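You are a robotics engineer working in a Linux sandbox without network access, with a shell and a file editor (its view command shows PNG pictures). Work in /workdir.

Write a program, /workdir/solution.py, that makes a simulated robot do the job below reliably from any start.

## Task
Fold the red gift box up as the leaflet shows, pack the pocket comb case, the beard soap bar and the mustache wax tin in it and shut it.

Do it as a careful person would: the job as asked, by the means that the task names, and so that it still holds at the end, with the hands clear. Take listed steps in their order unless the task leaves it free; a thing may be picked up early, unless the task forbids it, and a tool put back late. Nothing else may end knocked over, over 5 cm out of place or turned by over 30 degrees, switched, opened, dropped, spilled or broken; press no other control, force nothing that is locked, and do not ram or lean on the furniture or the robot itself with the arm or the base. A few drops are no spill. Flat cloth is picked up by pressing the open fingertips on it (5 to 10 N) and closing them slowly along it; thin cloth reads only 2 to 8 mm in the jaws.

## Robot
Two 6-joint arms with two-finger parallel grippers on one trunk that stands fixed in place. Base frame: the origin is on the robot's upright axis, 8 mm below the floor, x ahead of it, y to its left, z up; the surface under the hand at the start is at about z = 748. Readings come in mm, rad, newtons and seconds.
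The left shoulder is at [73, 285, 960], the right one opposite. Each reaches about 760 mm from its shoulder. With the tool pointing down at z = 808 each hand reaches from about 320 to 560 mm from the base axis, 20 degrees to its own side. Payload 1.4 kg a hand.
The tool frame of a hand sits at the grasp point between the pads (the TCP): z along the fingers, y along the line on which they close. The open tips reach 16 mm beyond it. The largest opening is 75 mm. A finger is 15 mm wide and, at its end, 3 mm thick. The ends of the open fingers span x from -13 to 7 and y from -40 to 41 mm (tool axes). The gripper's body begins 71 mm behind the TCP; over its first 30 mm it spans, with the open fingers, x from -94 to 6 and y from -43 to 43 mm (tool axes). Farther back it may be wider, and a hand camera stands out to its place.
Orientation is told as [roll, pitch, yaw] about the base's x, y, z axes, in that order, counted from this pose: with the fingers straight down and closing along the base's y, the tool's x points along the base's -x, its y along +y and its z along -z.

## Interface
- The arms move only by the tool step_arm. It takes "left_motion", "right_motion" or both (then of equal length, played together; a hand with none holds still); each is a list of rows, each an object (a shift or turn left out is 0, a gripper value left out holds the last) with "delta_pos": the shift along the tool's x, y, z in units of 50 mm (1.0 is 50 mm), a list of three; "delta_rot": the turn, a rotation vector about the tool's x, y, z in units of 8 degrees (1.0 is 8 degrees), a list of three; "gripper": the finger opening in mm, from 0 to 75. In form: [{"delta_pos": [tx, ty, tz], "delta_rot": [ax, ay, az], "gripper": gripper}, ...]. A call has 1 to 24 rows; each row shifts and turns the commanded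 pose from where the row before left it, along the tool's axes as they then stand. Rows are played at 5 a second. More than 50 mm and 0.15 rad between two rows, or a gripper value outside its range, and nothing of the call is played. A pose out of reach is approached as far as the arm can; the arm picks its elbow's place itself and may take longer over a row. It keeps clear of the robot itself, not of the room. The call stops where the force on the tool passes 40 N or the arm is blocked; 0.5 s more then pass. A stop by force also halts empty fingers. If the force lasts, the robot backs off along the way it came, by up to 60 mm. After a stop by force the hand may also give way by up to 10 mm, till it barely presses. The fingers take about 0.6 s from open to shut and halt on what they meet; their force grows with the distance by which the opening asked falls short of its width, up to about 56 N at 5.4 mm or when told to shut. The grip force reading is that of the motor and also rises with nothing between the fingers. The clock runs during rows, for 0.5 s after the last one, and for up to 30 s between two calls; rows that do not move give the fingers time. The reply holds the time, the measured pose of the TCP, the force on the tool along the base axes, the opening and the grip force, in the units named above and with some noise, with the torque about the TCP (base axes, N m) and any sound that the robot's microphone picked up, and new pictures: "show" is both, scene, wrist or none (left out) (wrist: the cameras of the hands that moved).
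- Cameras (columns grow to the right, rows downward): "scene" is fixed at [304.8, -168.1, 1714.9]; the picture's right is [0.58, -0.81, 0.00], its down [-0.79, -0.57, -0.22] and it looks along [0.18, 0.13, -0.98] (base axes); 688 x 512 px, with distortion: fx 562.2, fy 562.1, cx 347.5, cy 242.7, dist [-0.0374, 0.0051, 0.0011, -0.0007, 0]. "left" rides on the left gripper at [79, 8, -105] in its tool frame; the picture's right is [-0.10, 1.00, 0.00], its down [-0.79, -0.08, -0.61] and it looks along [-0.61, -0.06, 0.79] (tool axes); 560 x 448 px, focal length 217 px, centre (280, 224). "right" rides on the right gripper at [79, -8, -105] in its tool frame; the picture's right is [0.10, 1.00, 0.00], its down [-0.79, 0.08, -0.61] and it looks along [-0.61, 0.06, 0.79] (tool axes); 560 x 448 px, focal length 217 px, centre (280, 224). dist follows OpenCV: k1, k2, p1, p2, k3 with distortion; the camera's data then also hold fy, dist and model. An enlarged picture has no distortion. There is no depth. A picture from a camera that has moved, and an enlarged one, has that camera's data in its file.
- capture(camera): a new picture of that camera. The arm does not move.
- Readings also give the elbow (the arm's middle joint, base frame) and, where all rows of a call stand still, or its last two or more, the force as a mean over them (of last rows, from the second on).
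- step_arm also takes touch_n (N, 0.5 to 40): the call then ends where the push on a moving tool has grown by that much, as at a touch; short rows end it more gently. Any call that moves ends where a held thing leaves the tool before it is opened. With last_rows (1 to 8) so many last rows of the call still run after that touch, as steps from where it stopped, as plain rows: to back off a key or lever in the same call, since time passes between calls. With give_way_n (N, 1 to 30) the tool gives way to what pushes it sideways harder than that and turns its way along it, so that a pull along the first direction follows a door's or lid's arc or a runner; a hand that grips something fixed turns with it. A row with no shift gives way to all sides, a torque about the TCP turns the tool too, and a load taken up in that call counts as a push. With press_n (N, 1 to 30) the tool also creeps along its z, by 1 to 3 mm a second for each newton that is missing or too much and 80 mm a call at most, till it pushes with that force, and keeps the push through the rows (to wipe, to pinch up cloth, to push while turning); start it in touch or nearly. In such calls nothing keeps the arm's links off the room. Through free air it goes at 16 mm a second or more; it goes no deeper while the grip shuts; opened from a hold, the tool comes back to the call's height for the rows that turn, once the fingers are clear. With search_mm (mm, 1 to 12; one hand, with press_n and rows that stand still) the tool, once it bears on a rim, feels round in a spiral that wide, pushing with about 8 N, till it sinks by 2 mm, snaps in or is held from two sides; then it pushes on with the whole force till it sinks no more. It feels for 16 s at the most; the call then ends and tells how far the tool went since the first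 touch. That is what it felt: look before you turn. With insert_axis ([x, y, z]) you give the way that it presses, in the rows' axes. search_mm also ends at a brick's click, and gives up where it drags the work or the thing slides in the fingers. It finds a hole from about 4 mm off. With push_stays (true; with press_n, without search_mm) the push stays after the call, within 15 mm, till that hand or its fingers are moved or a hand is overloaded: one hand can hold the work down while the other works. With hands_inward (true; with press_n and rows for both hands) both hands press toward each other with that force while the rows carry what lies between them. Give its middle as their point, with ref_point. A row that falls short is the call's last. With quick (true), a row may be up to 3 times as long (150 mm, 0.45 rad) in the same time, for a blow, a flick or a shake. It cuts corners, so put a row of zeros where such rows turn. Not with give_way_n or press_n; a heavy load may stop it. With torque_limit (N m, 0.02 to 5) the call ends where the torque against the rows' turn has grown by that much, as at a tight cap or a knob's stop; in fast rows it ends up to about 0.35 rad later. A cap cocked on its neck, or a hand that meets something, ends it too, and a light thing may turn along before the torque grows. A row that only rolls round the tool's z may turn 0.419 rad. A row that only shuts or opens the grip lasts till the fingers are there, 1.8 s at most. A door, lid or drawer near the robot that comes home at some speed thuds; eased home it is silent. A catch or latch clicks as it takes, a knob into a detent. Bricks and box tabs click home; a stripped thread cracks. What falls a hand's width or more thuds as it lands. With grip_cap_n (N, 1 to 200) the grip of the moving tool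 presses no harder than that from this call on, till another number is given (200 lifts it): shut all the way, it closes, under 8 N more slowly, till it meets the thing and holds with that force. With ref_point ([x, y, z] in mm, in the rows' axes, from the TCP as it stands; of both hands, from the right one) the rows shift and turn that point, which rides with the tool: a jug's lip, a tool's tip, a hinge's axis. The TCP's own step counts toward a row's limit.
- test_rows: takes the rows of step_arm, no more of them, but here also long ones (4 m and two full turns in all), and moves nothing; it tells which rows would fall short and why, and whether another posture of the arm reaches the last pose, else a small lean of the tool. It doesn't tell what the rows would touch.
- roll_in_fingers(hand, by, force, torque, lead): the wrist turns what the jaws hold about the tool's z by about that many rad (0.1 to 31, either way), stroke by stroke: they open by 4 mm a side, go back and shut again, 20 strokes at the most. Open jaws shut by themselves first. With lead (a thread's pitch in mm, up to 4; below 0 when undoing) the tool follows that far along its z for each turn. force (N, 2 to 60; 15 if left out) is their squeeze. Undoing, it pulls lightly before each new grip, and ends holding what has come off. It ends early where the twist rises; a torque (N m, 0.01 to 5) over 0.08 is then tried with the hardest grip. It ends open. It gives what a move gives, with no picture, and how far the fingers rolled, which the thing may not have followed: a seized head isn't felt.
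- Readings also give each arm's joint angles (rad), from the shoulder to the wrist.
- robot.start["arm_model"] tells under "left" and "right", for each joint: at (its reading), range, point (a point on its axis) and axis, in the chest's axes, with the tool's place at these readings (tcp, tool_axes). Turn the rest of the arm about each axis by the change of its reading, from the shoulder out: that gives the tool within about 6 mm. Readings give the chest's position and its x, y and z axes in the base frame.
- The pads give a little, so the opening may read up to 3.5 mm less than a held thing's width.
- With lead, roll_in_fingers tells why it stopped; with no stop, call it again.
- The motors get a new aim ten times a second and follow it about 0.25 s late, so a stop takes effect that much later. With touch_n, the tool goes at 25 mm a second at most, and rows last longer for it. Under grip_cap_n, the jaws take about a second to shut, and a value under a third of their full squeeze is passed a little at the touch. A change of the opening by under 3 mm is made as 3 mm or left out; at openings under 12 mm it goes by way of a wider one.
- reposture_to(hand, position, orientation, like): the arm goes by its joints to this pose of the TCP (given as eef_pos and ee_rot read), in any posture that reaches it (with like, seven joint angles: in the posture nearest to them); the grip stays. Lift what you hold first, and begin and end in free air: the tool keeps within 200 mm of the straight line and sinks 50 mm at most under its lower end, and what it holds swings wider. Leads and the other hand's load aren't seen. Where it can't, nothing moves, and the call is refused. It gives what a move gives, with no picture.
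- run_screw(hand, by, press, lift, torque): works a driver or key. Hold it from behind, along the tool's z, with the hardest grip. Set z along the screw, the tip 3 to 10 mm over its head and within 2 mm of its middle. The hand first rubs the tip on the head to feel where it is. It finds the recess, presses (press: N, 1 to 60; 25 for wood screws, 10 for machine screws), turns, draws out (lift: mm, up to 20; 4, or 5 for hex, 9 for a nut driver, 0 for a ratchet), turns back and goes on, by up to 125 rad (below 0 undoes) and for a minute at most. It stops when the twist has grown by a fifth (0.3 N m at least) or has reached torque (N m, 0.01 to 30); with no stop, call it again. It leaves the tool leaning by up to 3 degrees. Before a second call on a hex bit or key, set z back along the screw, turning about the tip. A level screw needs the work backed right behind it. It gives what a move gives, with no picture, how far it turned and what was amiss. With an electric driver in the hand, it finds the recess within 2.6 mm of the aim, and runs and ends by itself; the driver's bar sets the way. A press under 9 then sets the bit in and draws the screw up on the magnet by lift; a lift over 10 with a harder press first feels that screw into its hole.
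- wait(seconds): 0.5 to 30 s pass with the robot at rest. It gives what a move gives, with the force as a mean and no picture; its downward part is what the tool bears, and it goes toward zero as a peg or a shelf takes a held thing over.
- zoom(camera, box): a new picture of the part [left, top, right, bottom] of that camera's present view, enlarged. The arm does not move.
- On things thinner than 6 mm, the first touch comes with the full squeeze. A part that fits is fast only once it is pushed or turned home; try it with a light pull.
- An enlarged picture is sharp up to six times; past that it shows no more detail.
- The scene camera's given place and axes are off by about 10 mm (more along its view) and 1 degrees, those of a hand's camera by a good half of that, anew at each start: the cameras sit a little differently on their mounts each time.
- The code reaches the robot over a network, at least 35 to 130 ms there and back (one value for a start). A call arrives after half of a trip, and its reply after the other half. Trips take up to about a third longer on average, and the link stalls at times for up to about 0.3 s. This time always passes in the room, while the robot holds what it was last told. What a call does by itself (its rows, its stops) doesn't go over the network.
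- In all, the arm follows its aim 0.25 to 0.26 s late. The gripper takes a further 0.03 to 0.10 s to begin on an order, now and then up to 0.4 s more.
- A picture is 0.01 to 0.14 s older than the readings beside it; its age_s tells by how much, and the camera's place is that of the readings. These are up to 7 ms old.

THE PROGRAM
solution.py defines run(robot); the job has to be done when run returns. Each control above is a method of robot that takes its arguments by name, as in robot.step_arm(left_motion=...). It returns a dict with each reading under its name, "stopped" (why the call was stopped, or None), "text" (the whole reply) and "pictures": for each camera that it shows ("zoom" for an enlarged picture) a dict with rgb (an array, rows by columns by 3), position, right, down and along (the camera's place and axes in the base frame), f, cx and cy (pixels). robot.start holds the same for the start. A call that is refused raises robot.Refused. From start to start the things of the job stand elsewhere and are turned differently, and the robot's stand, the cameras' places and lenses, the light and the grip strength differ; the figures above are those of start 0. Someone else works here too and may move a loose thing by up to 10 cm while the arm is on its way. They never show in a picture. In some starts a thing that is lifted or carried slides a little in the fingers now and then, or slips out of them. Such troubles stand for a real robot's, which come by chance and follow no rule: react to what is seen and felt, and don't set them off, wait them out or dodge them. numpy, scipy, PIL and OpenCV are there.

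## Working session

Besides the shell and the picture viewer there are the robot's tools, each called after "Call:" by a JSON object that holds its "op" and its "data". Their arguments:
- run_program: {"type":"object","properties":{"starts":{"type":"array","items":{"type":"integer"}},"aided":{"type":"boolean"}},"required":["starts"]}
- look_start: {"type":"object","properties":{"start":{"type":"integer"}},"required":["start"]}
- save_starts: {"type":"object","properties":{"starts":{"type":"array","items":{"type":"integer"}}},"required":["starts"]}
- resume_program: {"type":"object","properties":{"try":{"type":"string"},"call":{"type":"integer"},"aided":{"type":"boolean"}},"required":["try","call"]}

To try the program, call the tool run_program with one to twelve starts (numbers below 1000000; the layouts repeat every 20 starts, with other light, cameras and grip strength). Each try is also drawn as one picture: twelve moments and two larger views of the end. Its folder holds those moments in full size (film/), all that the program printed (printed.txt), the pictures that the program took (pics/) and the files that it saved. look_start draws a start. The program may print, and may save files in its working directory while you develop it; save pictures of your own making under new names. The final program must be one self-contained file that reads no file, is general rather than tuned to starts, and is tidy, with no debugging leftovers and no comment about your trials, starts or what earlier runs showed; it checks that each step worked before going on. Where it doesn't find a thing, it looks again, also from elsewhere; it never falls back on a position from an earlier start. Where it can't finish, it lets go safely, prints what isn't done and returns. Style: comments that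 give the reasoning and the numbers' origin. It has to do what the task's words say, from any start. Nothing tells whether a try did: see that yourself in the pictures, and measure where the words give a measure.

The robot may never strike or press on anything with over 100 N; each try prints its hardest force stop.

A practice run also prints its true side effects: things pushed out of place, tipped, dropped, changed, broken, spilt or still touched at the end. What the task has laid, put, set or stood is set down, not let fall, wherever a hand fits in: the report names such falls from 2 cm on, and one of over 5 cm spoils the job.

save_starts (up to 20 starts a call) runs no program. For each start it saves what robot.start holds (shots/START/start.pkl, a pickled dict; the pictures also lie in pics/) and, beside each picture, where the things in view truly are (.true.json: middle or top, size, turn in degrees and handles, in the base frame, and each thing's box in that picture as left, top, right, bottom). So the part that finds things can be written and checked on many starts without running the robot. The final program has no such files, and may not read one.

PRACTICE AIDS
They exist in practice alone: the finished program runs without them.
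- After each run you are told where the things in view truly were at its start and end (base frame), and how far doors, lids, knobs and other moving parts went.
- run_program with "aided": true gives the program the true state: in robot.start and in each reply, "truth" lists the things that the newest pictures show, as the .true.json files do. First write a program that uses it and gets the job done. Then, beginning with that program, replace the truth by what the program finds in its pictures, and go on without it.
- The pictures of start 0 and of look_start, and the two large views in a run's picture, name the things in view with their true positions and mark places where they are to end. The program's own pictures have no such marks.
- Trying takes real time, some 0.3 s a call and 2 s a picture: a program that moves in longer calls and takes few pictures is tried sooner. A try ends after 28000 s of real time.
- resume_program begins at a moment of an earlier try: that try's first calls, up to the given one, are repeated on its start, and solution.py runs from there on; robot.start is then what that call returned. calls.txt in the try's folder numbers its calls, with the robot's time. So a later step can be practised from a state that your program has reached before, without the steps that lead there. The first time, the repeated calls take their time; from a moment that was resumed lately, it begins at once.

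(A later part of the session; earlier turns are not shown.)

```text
truly, at the end (base frame, mm): red gift box middle [346.0, 60.0, 735.0], turned -110.0 degrees; pocket comb case middle [455.0, -211.0, 742.0], turned -155.0 degrees; red gift box inside top [350.0, 59.0, 736.0], turned -110.0 degrees; beard soap bar middle [493.0, -369.0, 743.0], turned -41.0 degrees; mustache wax tin middle [405.0, 336.0, 743.0], turned -1.0 degrees; red gift box left front ear middle [306.0, 193.0, 735.0], turned to -0.0 degrees (shut 90.0, open 0.0); red gift box left inner wall middle [408.0, 229.0, 735.0], turned to 0.0 degrees (shut 90.0, open 0.0); red gift box left wall top middle [398.0, 200.0, 735.0], turned to 0.0 degrees (shut 90.0, open 0.0); red gift box left outer wall middle [387.0, 171.0, 735.0], turned to -0.0 degrees (shut 90.0, open 0.0); red gift box right inner wall middle [285.0, -108.0, 735.0], turned to 0.0 degrees (shut 90.0, open 0.0); red gift box front wall middle [267.0, 89.0, 735.0], turned to 0.0 degrees (shut 90.0, open 0.0); red gift box left back ear middle [463.0, 135.0, 735.0], turned to 0.0 degrees (shut 90.0, open 0.0); red gift box right wall top middle [295.0, -79.0, 735.0], turned to 0.0 degrees (shut 90.0, open 0.0); red gift box right back ear middle [387.0, -72.0, 735.0], turned to 0.0 degrees (shut 90.0, open 0.0); red gift box right outer wall middle [306.0, -50.0, 735.0], turned to -0.0 degrees (shut 90.0, open 0.0); red gift box right lid wing middle [472.0, -94.0, 735.0], turned to 0.0 degrees (shut 90.0, open 0.0)
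truly, parts that move: red gift box right inner wall turns from 90 (shut) to 0 (open) degrees: 0 at the start, 0 to 0 on the way, 0 at the end; red gift box right wall top turns from 90 (shut) to 0 (open) degrees: 0 at the start, 0 to 0 on the way, 0 at the end; red gift box right outer wall turns from 90 (shut) to 0 (open) degrees: -0 at the start, -0 to -0 on the way, -0 at the end; red gift box right back ear turns from 90 (shut) to 0 (open) degrees: 0 at the start, 0 to 0 on the way, 0 at the end; red gift box right front ear turns from 90 (shut) to 0 (open) degrees: -0 at the start, -0 to -0 on the way, -0 at the end; red gift box front wall turns from 90 (shut) to 0 (open) degrees: 0 at the start, 0 to 0 on the way, 0 at the end; red gift box right lid wing turns from 90 (shut) to 0 (open) degrees: 0 at the start, 0 to 0 on the way, 0 at the end; red gift box left front ear turns from 90 (shut) to 0 (open) degrees: -0 at the start, -0 to -0 on the way, -0 at the end

start 31: the program ran to its end; ended at 1246 s after 715 calls; force stops 0; side effects: none; picture: runs/111_start31/film.png
truly, at the start (base frame, mm): red gift box middle [309.0, -145.0, 734.0], turned -131.0 degrees; pocket comb case middle [465.0, -308.0, 743.0], turned -64.0 degrees; red gift box inside top [312.0, -147.0, 735.0], turned -131.0 degrees; beard soap bar middle [317.0, -315.0, 744.0], turned 86.0 degrees; mustache wax tin middle [392.0, 194.0, 742.0], turned 111.0 degrees; red gift box right back ear middle [299.0, -283.0, 734.0], turned to -0.0 degrees (shut 90.0, open 0.0); red gift box right lid wing middle [371.0, -333.0, 734.0], turned to -0.0 degrees (shut 90.0, open 0.0); red gift box right inner wall middle [191.0, -280.0, 734.0], turned to 0.0 degrees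 (shut 90.0, open 0.0); red gift box right wall top middle [211.0, -257.0, 734.0], turned to 0.0 degrees (shut 90.0, open 0.0); red gift box left front ear middle [319.0, -6.0, 734.0], turned to -0.0 degrees (shut 90.0, open 0.0); red gift box right outer wall middle [232.0, -233.0, 734.0], turned to 0.0 degrees (shut 90.0, open 0.0); red gift box front wall middle [245.0, -89.0, 734.0], turned to 0.0 degrees (shut 90.0, open 0.0); red gift box lid middle [436.0, -255.0, 734.0], turned to 0.0 degrees (shut 90.0, open 0.0); red gift box back wall middle [373.0, -200.0, 734.0], turned to -0.0 degrees (shut 90.0, open 0.0); red gift box left outer wall middle [386.0, -56.0, 734.0], turned to -0.0 degrees (shut 90.0, open 0.0); red gift box left wall top middle [407.0, -32.0, 734.0], turned to -0.0 degrees (shut 90.0, open 0.0)
truly, at the end (base frame, mm): red gift box middle [396.0, 10.0, 734.0], turned -90.0 degrees; pocket comb case middle [446.0, -435.0, 741.0], turned -4.0 degrees; red gift box inside top [400.0, 10.0, 735.0], turned -90.0 degrees; beard soap bar middle [304.0, -397.0, 742.0], turned 115.0 degrees; mustache wax tin middle [417.0, 365.0, 742.0], turned 142.0 degrees; red gift box left wall top middle [397.0, 135.0, 782.0], turned to 37.5 degrees (shut 90.0, open 0.0); red gift box right inner wall middle [395.0, -169.0, 734.0], turned to 0.2 degrees (shut 90.0, open 0.0); red gift box left inner wall middle [396.0, 108.0, 794.0], turned to 70.6 degrees (shut 90.0, open 0.0); red gift box right lid wing middle [460.0, -92.0, 848.0], turned to 0.0 degrees (shut 90.0, open 0.0); red gift box right wall top middle [396.0, -138.0, 734.0], turned to -0.2 degrees (shut 90.0, open 0.0); red gift box left lid wing middle [461.0, 112.0, 848.0], turned to 0.1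 degrees (shut 90.0, open 0.0); red gift box left outer wall middle [396.0, 117.0, 757.0], turned to 51.8 degrees (shut 90.0, open 0.0); red gift box left front ear middle [364.0, 97.0, 762.0], turned to 89.4 degrees (shut 90.0, open 0.0); red gift box right front ear middle [363.0, -74.0, 762.0], turned to 92.4 degrees (shut 90.0, open 0.0); red gift box right outer wall middle [396.0, -107.0, 734.0], turned to 0.0 degrees (shut 90.0, open 0.0); red gift box right back ear middle [429.0, -74.0, 763.0], turned to 93.3 degrees (shut 90.0, open 0.0)
truly, parts that move: red gift box right back ear turns from 90 (shut) to 0 (open) degrees: -0 at the start, -29.1 to 158 on the way, 93.3 at the end; red gift box right lid wing turns from 90 (shut) to 0 (open) degrees: -0 at the start, -0 to -0 on the way, 0 at the end; red gift box right inner wall turns from 90 (shut) to 0 (open) degrees: 0 at the start, 0 to 6.6 on the way, 0.2 at the end; red gift box right wall top turns from 90 (shut) to 0 (open) degrees: 0 at the start, -0.4 to 6.1 on the way, -0.2 at the end; red gift box left front ear turns from 90 (shut) to 0 (open) degrees: -0 at the start, -29 to 155.7 on the way, 89.4 at the end; red gift box right outer wall turns from 90 (shut) to 0 (open) degrees: 0 at the start, -0.9 to 1.1 on the way, 0 at the end; red gift box front wall turns from 90 (shut) to 0 (open) degrees: 0 at the start, 0 to 152.8 on the way, 88 at the end; red gift box lid turns from 90 (shut) to 0 (open) degrees: 0 at the start, -0.7 to 0 on the way, -0 at the end

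start 33: the program ran to its end; ended at 1157 s after 668 calls; force stops 0; side effects: none; picture: runs/111_start33/film.png
truly, at the start (base frame, mm): red gift box middle [328.0, 72.0, 750.0], turned -101.0 degrees; pocket comb case middle [502.0, -202.0, 757.0], turned 141.0 degrees; red gift box inside top [331.0, 71.0, 751.0], turned -101.0 degrees; beard soap bar middle [301.0, -310.0, 758.0], turned 112.0 degrees; mustache wax tin middle [292.0, 377.0, 758.0], turned 29.0 degrees; red gift box right inner wall middle [295.0, -104.0, 750.0], turned to 0.0 degrees (shut 90.0, open 0.0); red gift box right wall top middle [300.0, -74.0, 750.0], turned to 0.0 degrees (shut 90.0, open 0.0); red gift box right outer wall middle [306.0, -43.0, 750.0], turned to -0.0 degrees (shut 90.0, open 0.0); red gift box right back ear middle [389.0, -52.0, 750.0], turned to 0.0 degrees (shut 90.0, open 0.0); red gift box right front ear middle [225.0, -21.0, 750.0], turned to -0.0 degrees (shut 90.0, open 0.0); red gift box left front ear middle [266.0, 196.0, 750.0], turned to -0.0 degrees (shut 90.0, open 0.0); red gift box left outer wall middle [349.0, 188.0, 750.0], turned to -0.0 degrees (shut 90.0, open 0.0); red gift box front wall middle [244.0, 88.0, 750.0], turned to 0.0 degrees (shut 90.0, open 0.0); red gift box left wall top middle [355.0, 218.0, 750.0], turned to 0.0 degrees (shut 90.0, open 0.0); red gift box right lid wing middle [477.0, -59.0, 750.0], turned to 0.0 degrees (shut 90.0, open 0.0); red gift box left inner wall middle [360.0, 249.0, 750.0], turned to 0.0 degrees (shut 90.0, open 0.0)
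truly, at the end (base frame, mm): red gift box middle [387.0, 0.0, 750.0], turned -91.0 degrees; pocket comb case middle [497.0, -389.0, 757.0], turned 111.0 degrees; red gift box inside top [391.0, 0.0, 751.0], turned -91.0 degrees; beard soap bar middle [396.0, -366.0, 758.0], turned 114.0 degrees; mustache wax tin middle [292.0, 377.0, 758.0], turned 29.0 degrees; red gift box left wall top middle [388.0, 126.0, 796.0], turned to 34.3 degrees (shut 90.0, open 0.0); red gift box right inner wall middle [385.0, -180.0, 750.0], turned to 0.2 degrees (shut 90.0, open 0.0); red gift box left inner wall middle [388.0, 100.0, 809.0], turned to 74.7 degrees (shut 90.0, open 0.0); red gift box left lid wing middle [453.0, 101.0, 864.0], turned to 0.0 degrees (shut 90.0, open 0.0); red gift box right lid wing middle [451.0, -103.0, 864.0], turned to 0.5 degrees (shut 90.0, open 0.0); red gift box right wall top middle [385.0, -149.0, 750.0], turned to -0.2 degrees (shut 90.0, open 0.0); red gift box left outer wall middle [388.0, 107.0, 772.0], turned to 49.0 degrees (shut 90.0, open 0.0); red gift box left front ear middle [355.0, 86.0, 779.0], turned to 89.5 degrees (shut 90.0, open 0.0); red gift box right front ear middle [353.0, -85.0, 779.0], turned to 91.8 degrees (shut 90.0, open 0.0); red gift box right outer wall middle [386.0, -118.0, 750.0], turned to 0.0 degrees (shut 90.0, open 0.0); red gift box left back ear middle [421.0, 84.0, 779.0], turned to 93.7 degrees (shut 90.0, open 0.0)
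truly, parts that move: red gift box right inner wall turns from 90 (shut) to 0 (open) degrees: 0 at the start, 0 to 7.2 on the way, 0.2 at the end; red gift box right wall top turns from 90 (shut) to 0 (open) degrees: 0 at the start, -0.2 to 6.7 on the way, -0.2 at the end; red gift box right outer wall turns from 90 (shut) to 0 (open) degrees: -0 at the start, -2.6 to 1.5 on the way, 0 at the end; red gift box right back ear turns from 90 (shut) to 0 (open) degrees: 0 at the start, -28.3 to 159.1 on the way, 93.8 at the end; red gift box right front ear turns from 90 (shut) to 0 (open) degrees: -0 at the start, -29.5 to 155.8 on the way, 91.8 at the end; red gift box left front ear turns from 90 (shut) to 0 (open) degrees: -0 at the start, -27.5 to 156.8 on the way, 89.5 at the end; red gift box left outer wall turns from 90 (shut) to 0 (open) degrees: -0 at the start, -0 to 90.7 on the way, 49 at the end; red gift box front wall turns from 90 (shut) to 0 (open) degrees: 0 at the start, 0 to 152.9 on the way, 86.3 at the end

start 34: the program ran to its end; ended at 1167 s after 670 calls; force stops 0; side effects: none; picture: runs/111_start34/film.png
truly, at the start (base frame, mm): red gift box middle [298.0, -159.0, 745.0], turned -97.0 degrees; pocket comb case middle [478.0, -444.0, 752.0], turned 73.0 degrees; red gift box inside top [302.0, -160.0, 746.0], turned -97.0 degrees; beard soap bar middle [292.0, -422.0, 753.0], turned 68.0 degrees; mustache wax tin middle [326.0, 195.0, 753.0], turned -111.0 degrees; red gift box left outer wall middle [311.0, -42.0, 745.0], turned to -0.0 degrees (shut 90.0, open 0.0); red gift box left front ear middle [228.0, -40.0, 745.0], turned to -0.0 degrees (shut 90.0, open 0.0); red gift box left wall top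 middle [315.0, -11.0, 745.0], turned to 0.0 degrees (shut 90.0, open 0.0); red gift box left inner wall middle [318.0, 19.0, 745.0], turned to 0.0 degrees (shut 90.0, open 0.0); red gift box left back ear middle [393.0, -59.0, 745.0], turned to 0.0 degrees (shut 90.0, open 0.0); red gift box front wall middle [214.0, -149.0, 745.0], turned to 0.0 degrees (shut 90.0, open 0.0); red gift box right inner wall middle [278.0, -338.0, 745.0], turned to 0.0 degrees (shut 90.0, open 0.0); red gift box right wall top middle [281.0, -307.0, 745.0], turned to 0.0 degrees (shut 90.0, open 0.0); red gift box back wall middle [383.0, -169.0, 745.0], turned to -0.0 degrees (shut 90.0, open 0.0); red gift box right outer wall middle [285.0, -276.0, 745.0], turned to -0.0 degrees (shut 90.0, open 0.0); red gift box right back ear middle [368.0, -278.0, 745.0], turned to 0.0 degrees (shut 90.0, open 0.0)
truly, at the end (base frame, mm): red gift box middle [383.0, 4.0, 745.0], turned -90.0 degrees; pocket comb case middle [478.0, -444.0, 752.0], turned 73.0 degrees; red gift box inside top [387.0, 4.0, 746.0], turned -90.0 degrees; beard soap bar middle [377.0, -395.0, 753.0], turned 68.0 degrees; mustache wax tin middle [415.0, 362.0, 753.0], turned -80.0 degrees; red gift box right inner wall middle [383.0, -176.0, 745.0], turned to 0.2 degrees (shut 90.0, open 0.0); red gift box left wall top middle [382.0, 128.0, 793.0], turned to 33.1 degrees (shut 90.0, open 0.0); red gift box right lid wing middle [448.0, -98.0, 859.0], turned to 0.6 degrees (shut 90.0, open 0.0); red gift box left inner wall middle [382.0, 102.0, 805.0], turned to 74.5 degrees (shut 90.0, open 0.0); red gift box right wall top middle [383.0, -145.0, 745.0], turned to -0.2 degrees (shut 90.0, open 0.0); red gift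 box left lid wing middle [448.0, 106.0, 859.0], turned to 0.0 degrees (shut 90.0, open 0.0); red gift box left outer wall middle [382.0, 110.0, 768.0], turned to 51.8 degrees (shut 90.0, open 0.0); red gift box right front ear middle [350.0, -81.0, 773.0], turned to 92.0 degrees (shut 90.0, open 0.0); red gift box right outer wall middle [383.0, -114.0, 745.0], turned to 0.0 degrees (shut 90.0, open 0.0); red gift box left front ear middle [350.0, 89.0, 773.0], turned to 91.1 degrees (shut 90.0, open 0.0); red gift box right back ear middle [417.0, -81.0, 774.0], turned to 92.6 degrees (shut 90.0, open 0.0)
truly, parts that move: red gift box left outer wall turns from 90 (shut) to 0 (open) degrees: -0 at the start, -0 to 90.6 on the way, 51.8 at the end; red gift box left front ear turns from 90 (shut) to 0 (open) degrees: -0 at the start, -27.5 to 158.9 on the way, 91.1 at the end; red gift box left wall top turns from 90 (shut) to 0 (open) degrees: 0 at the start, -0.3 to 65.7 on the way, 33.1 at the end; red gift box left inner wall turns from 90 (shut) to 0 (open) degrees: 0 at the start, 0 to 124.5 on the way, 74.5 at the end; red gift box left back ear turns from 90 (shut) to 0 (open) degrees: 0 at the start, -27.6 to 157.5 on the way, 97.4 at the end; red gift box front wall turns from 90 (shut) to 0 (open) degrees: 0 at the start, 0 to 152.9 on the way, 87.4 at the end; red gift box right inner wall turns from 90 (shut) to 0 (open) degrees: 0 at the start, 0 to 1.4 on the way, 0.2 at the end; red gift box right wall top turns from 90 (shut) to 0 (open) degrees: 0 at the start, -0.3 to 1.2 on the way, -0.2 at the end

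start 36: the program ran to its end; ended at 1072 s after 607 calls; force stops 1, the hardest at 40 N; side effects: gift box right inner is still touched; gift box left side is still touched; gift box left inner is still touched; picture: runs/111_start36/film.png
truly, at the start (base frame, mm): red gift box middle [409.0, -161.0, 742.0], turned -93.0 degrees; pocket comb case middle [537.0, -378.0, 749.0], turned -38.0 degrees; red gift box inside top [413.0, -161.0, 743.0], turned -93.0 degrees; beard soap bar middle [374.0, -323.0, 753.0], turned -62.0 degrees; mustache wax tin middle [380.0, 244.0, 750.0], turned -89.0 degrees; red gift box right front ear middle [320.0, -266.0, 742.0], turned to -0.0 degrees (shut 90.0, open 0.0); red gift box front wall middle [325.0, -156.0, 742.0], turned to 0.0 degrees (shut 90.0, open 0.0); red gift box right outer wall middle [403.0, -278.0, 742.0], turned to -0.0 degrees (shut 90.0, open 0.0); red gift box left front ear middle [332.0, -46.0, 742.0], turned to -0.0 degrees (shut 90.0, open 0.0); red gift box right wall top middle [401.0, -309.0, 742.0], turned to 0.0 degrees (shut 90.0, open 0.0); red gift box right inner wall middle [399.0, -340.0, 742.0], turned to 0.0 degrees (shut 90.0, open 0.0); red gift box left inner wall middle [419.0, 19.0, 742.0], turned to 0.0 degrees (shut 90.0, open 0.0); red gift box left wall top middle [417.0, -12.0, 742.0], turned to 0.0 degrees (shut 90.0, open 0.0); red gift box left outer wall middle [416.0, -43.0, 742.0], turned to -0.0 degrees (shut 90.0, open 0.0); red gift box right back ear middle [486.0, -275.0, 742.0], turned to -0.0 degrees (shut 90.0, open 0.0); red gift box back wall middle [494.0, -165.0, 742.0], turned to -0.0 degrees (shut 90.0, open 0.0)
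truly, at the end (base frame, mm): red gift box middle [244.0, 220.0, 921.0], turned -160.0 degrees; pocket comb case middle [537.0, -378.0, 749.0], turned -38.0 degrees; red gift box inside top [245.0, 217.0, 924.0], turned -160.0 degrees; beard soap bar middle [403.0, -434.0, 751.0], turned -2.0 degrees; mustache wax tin middle [416.0, 364.0, 750.0], turned -58.0 degrees; red gift box left front ear middle [312.0, 287.0, 934.0], turned to 89.9 degrees (shut 90.0, open 0.0); red gift box left outer wall middle [325.0, 260.0, 946.0], turned to 90.4 degrees (shut 90.0, open 0.0); red gift box left inner wall middle [320.0, 259.0, 949.0], turned to 125.4 degrees (shut 90.0, open 0.0); red gift box left wall top middle [320.0, 269.0, 974.0], turned to 54.2 degrees (shut 90.0, open 0.0); red gift box left back ear middle [334.0, 228.0, 958.0], turned to 89.9 degrees (shut 90.0, open 0.0); red gift box front wall middle [223.0, 280.0, 930.0], turned to 87.8 degrees (shut 90.0, open 0.0); red gift box back wall middle [262.0, 177.0, 968.0], turned to 82.6 degrees (shut 90.0, open 0.0); red gift box left lid wing middle [355.0, 229.0, 1048.0], turned to 0.0 degrees (shut 90.0, open 0.0); red gift box lid middle [259.0, 194.0, 1050.0], turned to -0.2 degrees (shut 90.0, open 0.0); red gift box right front ear middle [151.0, 229.0, 941.0], turned to 91.7 degrees (shut 90.0, open 0.0); red gift box right back ear middle [174.0, 170.0, 965.0], turned to 93.1 degrees (shut 90.0, open 0.0)
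truly, parts that move: red gift box right front ear turns from 90 (shut) to 0 (open) degrees: -0 at the start, -31.6 to 155.8 on the way, 91.7 at the end; red gift box front wall turns from 90 (shut) to 0 (open) degrees: 0 at the start, 0 to 153.5 on the way, 87.8 at the end; red gift box right outer wall turns from 90 (shut) to 0 (open) degrees: -0 at the start, -56.5 to 0.1 on the way, -56.5 at the end; red gift box left front ear turns from 90 (shut) to 0 (open) degrees: -0 at the start, -29.7 to 156 on the way, 89.9 at the end; red gift box right wall top turns from 90 (shut) to 0 (open) degrees: 0 at the start, -7.1 to 9.6 on the way, -7.1 at the end; red gift box right inner wall turns from 90 (shut) to 0 (open) degrees: 0 at the start, -0.9 to 23.4 on the way, -0.9 at the end; red gift box left inner wall turns from 90 (shut) to 0 (open) degrees: 0 at the start, 0 to 125.4 on the way, 125.4 at the end; red gift box left wall top turns from 90 (shut) to 0 (open) degrees: 0 at the start, -1.2 to 65.9 on the way, 54.2 at the end
```

```bash
cd /workdir/runs; for s in 20 21 30; do echo "== $s"; tail -n 14 111_start$s/o.txt | cut -c1-200; done; for s in 25 27 28 31 33 34 36; do echo "== $s"; sed -n '/-- fold_ears/,$p' 111_start$s/o.txt | cut -c1-170; done
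```

```text
== 20
move the wax tin aside: there is no room for the wax tin
128 put_aside w
move the wax tin aside: there is no room for the wax tin
160 put_aside w
move the wax tin aside: there is no room for the wax tin
192 put_aside w
move the wax tin aside: there is no room for the wax tin
224 put_aside w
move the wax tin aside: there is no room for the wax tin
256 put_aside w
move the wax tin aside: there is no room for the wax tin
288 put_aside w
FAILED 295 Failure('could not move the wax tin aside') ['clear_table:1895', 'until:1850']
real 427 s
== 21
move the wax tin aside: there is no room for the wax tin
92 put_aside w
move the wax tin aside: there is no room for the wax tin
118 put_aside w
move the wax tin aside: there is no room for the wax tin
144 put_aside w
move the wax tin aside: there is no room for the wax tin
171 put_aside w
move the wax tin aside: there is no room for the wax tin
201 put_aside w
move the wax tin aside: there is no room for the wax tin
231 put_aside w
FAILED 238 Failure('could not move the wax tin aside') ['clear_table:1895', 'until:1850']
real 369 s
== 30
move the comb case aside: there is no room for the comb case
138 put_aside c
move the comb case aside: there is no room for the comb case
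169 put_aside c
move the comb case aside: there is no room for the comb case
200 put_aside c
move the comb case aside: there is no room for the comb case
226 put_aside c
move the comb case aside: there is no room for the comb case
251 put_aside c
move the comb case aside: there is no room for the comb case
279 put_aside c
FAILED 286 Failure('could not move the comb case aside') ['clear_table:1895', 'until:1850']
real 429 s
== 25
-- fold_ears 556
589 pop_side l Li=17 Lt=19(13)
613 raise_side l Li=20 Lo=48 Lt=20(15)
641 crease_ridge l Li=24 Lo=54 Lt=41
  !! 679 bear_down:1 heard: click, click
686 roll_side l Lbe=83(90) Lfe=83(90) Li=93(85) Lo=90 Lt=95
-- fold_left_side 686
722 pop_side r mv[-1  3  1] Ri=21(4) Rt=-9(2)
757 pop_side r mv[-3  5  3] Ri=15(11) Rt=5
784 pop_side r mv[-3  4  3] Ri=18(11) Rt=2
811 pop_side r mv[-4  7  4] Ri=18(11) Rt=1
835 pop_side r mv[-3  5  3] Ri=15(11) Rt=4
859 pop_side r mv[-2  4  2] Ri=11 Rt=11(6) Rw=21
886 pop_side r Ri=8(14) Rt=18(8) Rw=31
912 raise_side r Ri=51(71) Ro=10 Rt=32(11)
938 raise_side r Ri=56(74) Ro=10 Rt=31(11)
961 raise_side r Ri=55(75) Ro=10 Rt=32(11)
FAILED 961 Failure('could not fold the right outer') ['fold_right_side:1947', 'fold_side:1936', 'bend:1867', 'until:1850']
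real 1825 s
== 27
-- fold_ears 470
498 pop_side l Li=-1(19) Lt=38(15)
524 raise_side l Li=32(20) Lo=48 Lt=6(19)
551 crease_ridge l Li=13(20) Lo=53 Lt=50(45)
  !! 585 bear_down:4 heard: click, click
591 roll_side l Lbe=88 Lfe=86 Li=98(92) Lo=91 Lt=90
-- fold_left_side 591
620 pop_side r Ri=-3(8) Rt=19(5)
640 pop_side r mv[-4  5  3] Ri=-1(8) Rt=18(5)
667 pop_side r Ri=1(8) Rt=16(5)
691 pop_side r Ri=1(8) Rt=15(5)
715 pop_side r Ri=2(8) Rt=14(5)
742 pop_side r Ri=16(8) Rt=-0(5)
767 pop_side r Ri=12(8) Rt=4
791 pop_side r Ri=9 Rt=7
FAILED 791 Failure('could not lift the right side') ['fold_right_side:1947', 'fold_side:1934', 'until:1850']
real 1615 s
== 28
-- fold_ears 411
435 pop_side l Li=3(27) Lt=35(10)
456 raise_side l err[ 0.3  2.  -0.5] Li=33 Lo=45 Lt=10
481 crease_ridge l err[ 0.5  2.1 -0.5] Li=19(34) Lo=50 Lt=54(41)
  !! 512 roll_side:30 stopped in row 3 (right hand): the force on the tool passed its limit at 40 N (the readings are from after the stop)
latch the left side: stopped in row 3 (right hand): the force on the tool passed its limit at 40 N (the readings are from after the stop); the commanded pose is now the m
519 roll_side l mv[-7  0  0] err[-2.8  3.8  0.2] sh0.70 Lbe=70(88) Li=19(68) Lo=50 Lt=91(41)
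latch the left side: the holding hand has missed the box
563 roll_side l err[-62.9 252.2  70.1] sh0.07 Lbe=70(90) Li=19(123) Lo=50(90) Lt=91(56)
FAILED 563 Failure('the box cannot be made out any more') ['fold_left_side:1944', 'fold_side:1939', 'until:1857', 'inspect:2052', 'inspect:1168']
real 1209 s
== 31
-- fold_ears 521
549 pop_side l Li=-37(27) Lt=71(9)
572 raise_side l Li=34(30) Lo=49 Lt=5(10)
596 crease_ridge l Li=17(34) Lo=52 Lt=55(42)
635 roll_side l Lbe=87 Lfe=87 Li=-1(65) Lo=52 Lt=102(40)
674 roll_side l Li=-10(69) Lo=51 Lt=112(38)
714 roll_side l Lbe=79 Li=-23(71) Lo=52 Lt=125(38)
FAILED 714 Failure('could not latch the left side') ['fold_left_side:1944', 'fold_side:1939', 'until:1850']
real 1473 s
== 33
-- fold_ears 476
505 pop_side l Li=-13(27) Lt=51(10)
531 raise_side l Li=40(33) Lo=46 Lt=1(10)
554 crease_ridge l Li=31(36) Lo=52 Lt=41
593 roll_side l Lfe=88 Li=35(73) Lo=53 Lt=72(34)
630 roll_side l Li=41(74) Lo=53 Lt=67(34)
667 roll_side l Li=46(75) Lo=50 Lt=63(34)
FAILED 667 Failure('could not latch the left side') ['fold_left_side:1944', 'fold_side:1939', 'until:1850']
real 1347 s
== 34
-- fold_ears 465
496 pop_side l Li=13(24) Lt=26(10)
518 raise_side l Li=36(30) Lo=48 Lt=4(10)
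546 crease_ridge l Li=15(33) Lo=53 Lt=52(37)
584 roll_side l Lfe=78(90) Li=-2(73) Lo=51 Lt=106(35)
628 roll_side l Lfe=79(90) Li=-9(74) Lo=51 Lt=112(33)
669 roll_side l Lfe=78(91) Li=-17(74) Lo=51 Lt=120(33)
FAILED 669 Failure('could not latch the left side') ['fold_left_side:1944', 'fold_side:1939', 'until:1850']
real 1350 s
== 36
-- fold_ears 446
482 pop_side l Li=8(26) Lt=31(9)
506 raise_side l Li=12(31) Lo=46 Lt=30(10)
534 crease_ridge l Li=8(35) Lo=52 Lt=61(37)
  !! 559 roll_side:30 stopped in row 3 (right hand): the force on the tool passed its limit at 40 N (the readings are from after the stop)
latch the left side: stopped in row 3 (right hand): the force on the tool passed its limit at 40 N (the readings are from after the stop); the commanded pose is now the m
566 roll_side l mv[-9  0  0] err[-2.1  2.4  0.1] Lbe=98(88) Lfe=101(90) Li=5(73) Lo=55 Lt=104(37)
latch the left side: the holding hand has missed the box
606 roll_side l err[-61.8 247.2  70.4] sh0.30 Lfe=101(90) Li=5(125) Lo=55(90) Lt=104(54)
FAILED 606 Failure('the box cannot be made out any more') ['fold_left_side:1944', 'fold_side:1939', 'until:1857', 'inspect:2052', 'inspect:1168']
real 1281 s
```

```bash
cd /workdir/runs; grep -h "_side\|ridge" 107_start23/o.txt 107_start35/o.txt | cut -c1-120; for s in 27:498:591 33:505:593; do IFS=: read a b c <<< $s; echo == $a; awk -v b=$b -v c=$c '$1>b && $1<=c' 111_start$a/trace.txt | grep -v "hold_\|bear_down\|withdraw" | cut -c1-150; done
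```

```text
596 pop_side l Li=20(1) Lt=-11(0)
632 pop_side l Li=24(0) Lt=-16(0)
661 pop_side l Li=21(1) Lt=-13(1)
685 pop_side l Li=24(14) Lt=8(16)
711 raise_side l Li=31(15) Lo=47 Lt=8(23)
738 crease_ridge l Li=12 Lo=53 Lt=48
762 crease_ridge l Li=8(16) Lo=54 Lt=53
  !! 792 roll_side:28 heard: click, click
808 roll_side l Lbe=101 Li=98(85) Lo=91 Lt=90(96)
-- fold_left_side 808
844 pop_side r Ri=-6(25) Rt=40(7)
866 raise_side r Ri=-12(34) Ro=46 Rt=52(8)
893 crease_ridge r Ri=38 Ro=52 Rt=49
929 roll_side r Rfe=90 Ri=82 Ro=92 Rt=103(95)
-- fold_right_side 929
556 pop_side l Li=9 Lt=29
582 raise_side l Li=34(11) Lo=44 Lt=10(32)
613 crease_ridge l Li=4(11) Lo=53 Lt=59
  !! 642 roll_side:28 heard: click, click
658 roll_side l Li=94(84) Lo=90 Lt=94
-- fold_left_side 658
691 pop_side r Ri=-15(10) Rt=48(21)
714 raise_side r Ri=23(11) Ro=47 Rt=18(33)
745 crease_ridge r Rbe=84(91) Rfe=83(93) Ri=24(11) Ro=53 Rt=42(56)
  !! 774 roll_side:28 heard: click, click
790 roll_side r sh0.68 Ri=90(84) Ro=91 Rt=94
-- fold_right_side 790
== 27
509 raise_side:14 L[257.4   1.7  39.8] g70 F[1 1 1] 
514 raise_side:15 L[245.8   0.9  14.1] g70 F[1 1 0] 
516 raise_side:17 L[79.9 -3.9 61.2] g70 F[1 0 2]  Li=38 Lo=85 Lt=36
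517 raise_side:18 
518 raise_side:19 L[196.8  -4.6  76.3] g70 F[0 1 0]  Li=20 Lo=47 Lt=19
524 raise_side l Li=32(20) Lo=48 Lt=6(19)
531 crease_ridge:9 L[160.4  -5.4  73.5] g0 F[ 0  1 -2] 
536 crease_ridge:10 L[144.8  -5.8  73.4] g0 F[0 0 1] 
537 crease_ridge:11 L[74.8 -6.  85.5] g0 F[1 0 1]  Li=22 Lo=86 Lt=22
538 crease_ridge:12 L[61.7 -6.5 63.8] g0 F[ 1 -1  3]  Li=39 Lo=90 Lt=50
539 crease_ridge:16 L[60.7 -6.2 59.2] g0 F[ 2 -1  7]  Li=26 Lt=70
540 crease_ridge:16 L[60.5 -6.2 57.7] g0 F[ 1  0 11]  Lfe=94 Lt=72
541 crease_ridge:16 L[60.7 -6.7 56.3] g0 F[ 1  1 17] 
542 crease_ridge:16 L[60.8 -7.7 54.7] g0 F[ 1  0 20]  Lt=74 l=0.6
543 crease_ridge:17  Li=21 Lt=78 l=-0.0
545 crease_ridge:18 L[142.2  -6.4  74.9] g0 F[-1  1 -2]  Lfe=92 Lo=52 Lt=45
551 crease_ridge l Li=13(20) Lo=53 Lt=50(45)
562 roll_side:17 L[127.7  -4.1  77.6] g66 F[1 1 2] 
566 roll_side:18 L[103.   -3.7  52.3] g66 F[-1 -1 -1]  Li=26 Lo=62 Lt=59
567 roll_side:19 L[65.6  1.1 58.9] g66 F[ 1 -1 -2]  Li=23 Lo=89 Lt=51
568 roll_side:21 L[67.1 -0.1 50.4] g51 F[ 1  1 -1]  Li=27 Lo=90 Lt=65
569 roll_side:21 L[68.  -0.3 42.9] g42 F[1 0 2]  Lfe=94 Li=38 Lt=76
570 roll_side:21 L[70.5  0.8 35. ] g34 F[ 2 -1  2]  Lbe=94 Li=58
571 roll_side:21 L[73.2  1.1 27.8] g29 F[ 2 -1  1]  Lbe=92 Lfe=92 Li=70
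572 roll_side:22 L[76.7 -0.5 18.7] g25 F[ 1 -2  0]  Li=79 Lt=81
573 roll_side:24 L[79.2 -1.1 18. ] g19 F[0 0 0]  Li=85
574 roll_side:24 L[82.1 -1.9 18. ] g15 F[0 0 0]  Lbe=90 Lfe=90 Li=102 Lt=71
575 roll_side:24 L[83.8 -1.5 17.5] g9 F[0 1 0]  Li=107
576 roll_side:25 L[84.5 -1.1 17.8] g6 F[-1  2 -1]  b=84 Li=112 Lt=68
577 roll_side:26 L[84.4 -1.2 17.8] g6 F[-1  0  0] 
578 roll_side:28 L[83.8 -4.  10.2] g6 F[-1  1  6]  Li=106 Lt=74
579 roll_side:28 L[84.1 -4.5  3.8] g6 F[0 0 6] 
580 roll_side:29 L[88.4 -7.6  6.9] g20 F[ 0  0 -1]  Ro=-0.6
581 roll_side:30 L[87.9 -6.4 83.5] g20 F[-1  0 -1] 
591 roll_side l Lbe=88 Lfe=86 Li=98(92) Lo=91 Lt=90
== 33
516 raise_side:14 L[258.4   0.8  39.4] g70 F[0 0 0] 
521 raise_side:15 L[245.9   2.1  15.1] g70 F[ 0 -1  0] 
523 raise_side:17 L[82.4 -2.8 61.4] g70 F[ 2 -1  2]  Li=59 Lo=81 Lt=21
524 raise_side:18 
525 raise_side:19 L[198.9  -3.9  75.8] g70 F[-1  0  0]  Li=33 Lo=44 Lt=10
531 raise_side l Li=40(33) Lo=46 Lt=1(10)
538 crease_ridge:9 L[161.8  -5.6  72.2] g0 F[ 1  1 -1]  l=0.6
539 crease_ridge:10 L[145.2  -7.5  72.6] g0 F[1 1 0] 
540 crease_ridge:11 L[76.6 -7.  86.7] g0 F[1 1 0]  Li=37 Lo=82 Lt=12
541 crease_ridge:12 L[61.7 -7.9 63.8] g0 F[1 0 2]  Li=68 Lo=90 Lt=24
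542 crease_ridge:16 L[61.1 -7.7 61.6] g0 F[ 1 -1  9]  Lfe=96 Li=64 Lt=29
543 crease_ridge:16 L[59.7 -7.6 58.7] g0 F[ 1  1 12]  Li=48 Lt=60 l=0.0
544 crease_ridge:16 L[59.5 -8.2 57.2] g0 F[ 0  0 17]  Lfe=93 Li=44 Lt=63
545 crease_ridge:16 L[60.  -8.9 55.8] g0 F[ 0  0 21]  Li=42
546 crease_ridge:17  Li=36 Lt=68
548 crease_ridge:18 L[143.7  -6.6  75.7] g0 F[-1 -1  0]  Lo=51 Lt=38
554 crease_ridge l Li=31(36) Lo=52 Lt=41
561 roll_side:17 L[130.5  -2.8  77.8] g66 F[ 1 -1  2] 
565 roll_side:18 L[104.4  -1.8  54. ] g66 F[ 0  1 -2]  Li=44 Lo=55 Lt=47
566 roll_side:19 L[66.4 -0.8 59.1] g66 F[ 1 -1 -1]  Li=36 Lo=89 Lt=38
567 roll_side:21 L[68.1 -1.4 50.9] g51 F[ 0 -1 -1]  Li=44 Lo=91 Lt=48
568 roll_side:21 L[68.5 -0.4 43.1] g42 F[ 1 -1  0]  Li=56 Lt=59
569 roll_side:21 L[71.4  0.4 36. ] g34 F[ 2 -1  1]  Lfe=95 Li=74
570 roll_side:21 L[73.4  1.2 29.7] g29 F[ 2 -2  0]  Lbe=92 Lfe=93 Li=88
571 roll_side:22 L[76.1  1.4 23.1] g25 F[ 1 -1  1]  b=80 Li=100 Lt=57
572 roll_side:24 L[78.1  0.6 22.7] g20 F[0 2 1]  Li=106
573 roll_side:24 L[81.4  1.2 21.7] g14 F[-1  1  1]  Li=112
574 roll_side:24 L[83.4  0.7 21.1] g10 F[-1  1  0]  Lbe=91 Lfe=90 Li=117 Lt=59
575 roll_side:25 L[84.8  1.2 21.7] g6 F[-1  2  0]  b=82 Li=124 Lt=56 Ri=1.1 Ro=-2.3 Rt=0.7
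576 roll_side:26 L[84.8  1.3 21.6] g6 F[-2  1  2] 
577 roll_side:28 L[84.2 -0.1 14.4] g6 F[-1  1  7]  Li=121 Lt=58
578 roll_side:28 L[84.1 -0.4  8.6] g6 F[0 1 6] 
579 roll_side:29 L[85.7 -1.5 13.7] g20 F[-1  1  0]  Li=117 Lt=57 Ri=0.2 Ro=-0.2 Rt=-0.1
580 roll_side:30 L[72.4 -3.9 84.9] g20 F[-2  0 -1] box[ 4.5 -0.4 -0. ] Li=113 Lt=52 Ri=7 Rt=7
593 roll_side l Lfe=88 Li=35(73) Lo=53 Lt=72(34)
```

```bash
cd /workdir/runs; for r in 107_start23 107_start35 111_start25 111_start28 111_start31 111_start34; do echo == $r; grep "roll_side:2[2-9]\|roll_side:30\|crease_ridge:1[27]" $r/trace.txt | head -n 24| sed 's/roll_side//;s/crease_ridge/cr/;s/[LR]\[[^]]*\] g[0-9]* F\[[^]]*\]//' | awk '{$1="";printf "%s |",$0}'; echo; done; echo; awk '$1>686 && $1<=757' 111_start25/trace.txt | grep -v withdraw | cut -c1-170
```

```text
== 107_start23
 cr:12 Li=30 Lo=90 Lt=54 | cr:17 Li=16 Lt=82 l=0.6 | cr:12 Li=24 Lo=75 Lt=79 | cr:17 Li=21 Lt=84 | :22 Li=55 | 785 :24 stopped in row 4 (left hand): the held thing left the tool | :24 Li=66 Lt=97 | 787 :24 stopped in row 5 (left hand): the held thing left the tool | :24 Li=88 Lt=81 | :24 Li=102 Lt=74 | :25 Lfe=90 Li=110 Lt=70 Ri=0.9 Ro=-2.0 Rt=0.6 | :26 | 792 :28 heard: click, click | :28 Li=92 Lt=88 Ro=-1.1 | :28 | :29 b=87 Ri=0.2 Ro=-0.2 Rt=-0.0 | :30 l=0.6 | cr:12 Ri=74 Ro=90 Rt=20 | cr:17 | :22 Ri=67 Rt=96 | :24 Ri=75 Rt=91 | 911 :24 stopped in row 4 (right hand): the held thing left the tool | :24 box[-1.7 -0.8 0.6] Ri=92 Rt=80 | :24 box[-2.4 -0.5 0.8] Ri=103 Rt=74 |
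== 107_start35
 cr:12 Li=20 Lo=90 Lt=64 | cr:17 b=85 Lt=95 l=0.1 | :22 Li=54 | :24 Li=64 Lt=99 | :24 Li=84 Lt=84 | 638 :24 stopped in row 4 (left hand): the held thing left the tool | :24 Lfe=92 Li=104 Lt=73 | :25 Lbe=90 Lfe=90 Li=110 Lt=70 Ro=-0.8 | :26 | 642 :28 heard: click, click | :28 b=87 Li=92 Lt=89 | :28 | :29 | :30 | cr:12 Ri=20 Ro=90 Rt=74 | cr:17 | :22 Ri=56 | 766 :24 stopped in row 4 (right hand): the held thing left the tool | :24 Ri=70 Rt=94 | 768 :24 stopped in row 5 (right hand): the held thing left the tool | :24 Ri=89 Rt=81 | 770 :24 stopped in row 4 (right hand): the held thing left the tool | :24 l=-0.6 Ri=102 Rt=74 | :25 box[-1.6 -0.5 0.2] Ri=109 Rt=71 |
== 111_start25
 cr:12 Li=49 Lo=90 Lt=43 | cr:17 b=82 Li=24 Lt=77 | :22 Lbe=91 Li=71 Lt=90 | :24 Li=78 Lt=88 | 665 :24 stopped in row 4 (left hand): the held thing left the tool | 666 :24 stopped in row 1 (left hand): the held thing left the tool | :24 Li=93 Lt=78 | 668 :24 stopped in row 4 (left hand): the held thing left the tool | :24 Lfe=90 Li=104 Lt=73 | :25 Li=111 Lt=69 Ri=0.6 Ro=-1.4 Rt=0.4 | :26 | :28 Li=100 Lt=81 Ro=-0.2 Rt=-0.1 | :28 | :29 | :30 |
== 111_start28
 cr:12 box[-0.4 -2. 0.4] Li=66 Lo=90 Lt=24 | cr:17 box[-0.4 -2. 0.4] Li=32 Lt=72 | :22 box[-0.5 -1.9 0.1] Li=94 | :24 box[-0.5 -1.9 0.1] Lbe=89 Lfe=90 Li=102 Lt=66 | :24 box[-0.5 -1.7 0.1] Li=107 | :24 Li=112 | :25 Li=117 Lt=63 Ro=-0.8 | :26 | :28 b=83 Li=114 Lt=66 | :28 Li=113 Lt=68 | :29 Li=109 Lt=63 Ro=-0.3 | 512 :30 stopped in row 3 (right hand): the force on the tool passed its limit at 40 N (the readings are from after the stop) | :22 box[ 2.9 -3.6 -0.4] Li=103 Lo=90 Lt=60 Ro=-8 | :24 box[ 2.5 -3.6 -0.5] Lfe=92 Li=107 Ri=4.2 Ro=-3.2 Rt=-1.9 | :24 box[ 2.5 -3.6 -0.4] Li=112 Lt=63 | :24 box[ 2.4 -3.5 -0.3] Li=116 Ri=3.2 Ro=-1.0 Rt=-2.5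 | :25 box[ 2.4 -3.5 -0.5] Lfe=90 Li=120 Lt=60 Ri=4.5 Ro=-3.7 Rt=-1.7 | :26 box[ 2.4 -3.5 -0.5] | :28 box[ 2.4 -3.5 -0.5] Li=116 Lt=64 | :28 box[ 2.4 -3.5 -0.5] | :29 box[ 2.4 -3.5 -0.5] Li=112 Lt=62 Ro=-4.2 | :30 box[11.6 -3.9 0. ] Li=108 Lt=59 Ri=21 Ro=-16 Rt=9 |
== 111_start31
 cr:12 Li=68 Lo=90 Lt=26 | cr:17 Li=29 Lt=74 | :22 Lbe=92 Li=88 Lt=73 | :24 Li=94 | :24 Li=103 | :24 b=83 Lbe=91 Li=107 Lt=72 | :25 Lfe=90 Li=110 Lt=70 | :26 | :28 | :28 Li=108 Lt=72 | :29 Li=105 Lt=67 Ro=-0.5 | :30 box[ 2.4 0.5 -0.1] Li=103 Lt=61 Ri=7 Rt=6 | :22 Li=100 Lt=63 | :24 Lfe=92 Li=104 Lt=65 | :24 Lfe=90 Li=107 | :24 Li=112 Lt=68 | :25 Li=116 Lt=64 Ro=-0.6 | :26 | :28 Li=114 Lt=66 | :28 | :29 Li=109 Lt=64 | :30 box[ 2.9 0.8 -0.2] Li=106 Lt=57 Ri=6 Ro=0.5 Rt=6 | :22 Li=102 Lo=90 Lt=61 | :24 Li=107 Lt=63 |
== 111_start34
 cr:12 Li=60 Lo=90 Lt=25 | cr:17 Li=37 Lt=66 | :22 Li=103 | :24 Lbe=92 Lfe=93 Li=109 | :24 b=81 Li=114 | :24 Lbe=90 Lfe=90 Li=119 | :25 Li=124 Ri=1.2 Ro=-2.9 Rt=0.9 | :26 | :28 Li=123 | :28 Lt=58 | :29 Li=117 Lt=55 Ri=0.3 Ro=-0.1 Rt=-0.2 | :30 Li=88 Lo=85 Lt=37 Ro=1.5 Rt=0.5 | :22 Li=108 Lt=52 | :24 Lbe=91 Li=114 Lt=53 | :24 Lbe=90 Lfe=90 Li=116 Lt=55 | :24 Li=122 Lt=57 | :25 Li=124 Lt=55 Ri=0.8 Ro=-1.8 Rt=0.5 | :26 | :28 Li=122 Lt=58 Ro=-2.6 | :28 | :29 Li=117 Lt=55 Ri=0.3 Ro=-0.2 Rt=-0.1 | :30 Lbe=87 Li=75 Lo=52 Lt=34 | :22 Li=110 Lt=52 | :24 Lbe=92 Li=114 |

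688 hold_flat:3 L[ 58.5 -11.7  76.5] g0 F[ 1 -1  0] 
693 hold_flat:5 L[34.9 -5.5 11.2] g0 F[-1  1 -1] 
694 bear_down:1 L[35.  -6.1  3.7] g0 F[ 0 -1  3] 
695 bear_down:4 L[36.2 -6.7  1.6] g0 F[ 1  0 17] 
697 pop:11 R[192.2  -3.5  42.7] g50 F[0 1 0] 
702 pop:13 R[184.4  -5.2   8.8] g50 F[-1  1 -1] 
703 pop:15 R[179.9  -7.8   4. ] g50 F[ 6 -2  4] L[33.  -7.9  2.4] g0 F[ 7 -1 15] 
704 pop:18 R[169.8  -8.4  36.4] g50 F[2 0 0]  Ri=14 Rt=10
705 pop:19  Ri=2.4 Rt=-1.0
706 pop:21 R[195.3  -7.8  26.4] g50 F[-1  1  0] L[36.2 -7.4  1.8] g0 F[ 1 -2 13] 
711 pop:13 R[188.2  -6.2   8.8] g50 F[ 0  2 -1] 
712 pop:15 R[180.8  -8.2   3.7] g50 F[ 3 -1  3] L[33.  -8.5  2. ] g0 F[ 4 -1 12] 
713 pop:18 R[165.7  -7.7  50.5] g50 F[ 8 -1  0]  Ri=16 Ro=11 Rt=13
714 pop:19 
715 pop:21 R[194.4  -3.8  30.9] g50 F[-1  0  2] L[37.  -6.8  1.6] g0 F[ 0 -1 14] box[-2.5  1.7  1.7] b=88 Ri=4.3 Ro=0.1 Rt=1.6
716 pop:22 R[213.3  -5.   62.3] g50 F[0 1 0] box[-2.5  1.7  1.7]
722 pop_side r mv[-1  3  1] Ri=21(4) Rt=-9(2)
724 hold_flat:3 L[ 60.4 -13.1  77.8] g0 F[ 2 -1  0] 
729 hold_flat:5 L[34.1 -7.2  8.7] g0 F[ 1 -1  0] 
730 bear_down:1 L[35.1 -9.3  3.9] g0 F[1 0 4] 
731 bear_down:4 L[ 36.2 -10.6   1.8] g0 F[ 1 -1 14] 
733 pop:11 R[193.7  -2.8  41.9] g50 F[0 0 0] 
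738 pop:13 R[186.5  -6.8   8.8] g50 F[0 1 0] 
739 pop:15 R[179.   -6.4   4. ] g50 F[7 0 4] L[ 33.7 -10.7   2.5] g0 F[ 7  0 16] 
740 pop:18 R[165.1  -6.6  37.3] g50 F[3 1 0]  Ri=26 Rt=17
741 pop:19 
742 pop:21 R[192.6  -4.9  28.1] g50 F[1 0 0] L[ 35.7 -10.7   1.6] g0 F[ 2 -1 16]  Ri=12 Rt=5.3
746 pop:13 R[189.   -6.2   9.1] g50 F[ 0  0 -1] 
747 pop:15 R[177.8  -5.3   4. ] g50 F[ 3 -1  3] L[ 34.5 -11.    2.3] g0 F[ 4 -2 15]  Rt=4.5
748 pop:18 R[163.6 -15.2  49.9] g50 F[ 7 -2  0]  Ri=22 Ro=10 Rt=14
749 pop:19 box[-1.2  1.6  1.8]
750 pop:21 R[194.9  -3.7  32.4] g50 F[-1 -1  0] L[38.7 -8.3  1.7] g0 F[ 1 -1 13] box[-3.8  4.6  3.6] Ri=11 Ro=0.1 Rt=4.6
751 pop:22 R[213.8  -6.2  66.5] g50 F[ 0  0 -1] box[-3.8  4.6  3.6]
757 pop_side r mv[-3  5  3] Ri=15(11) Rt=5
```

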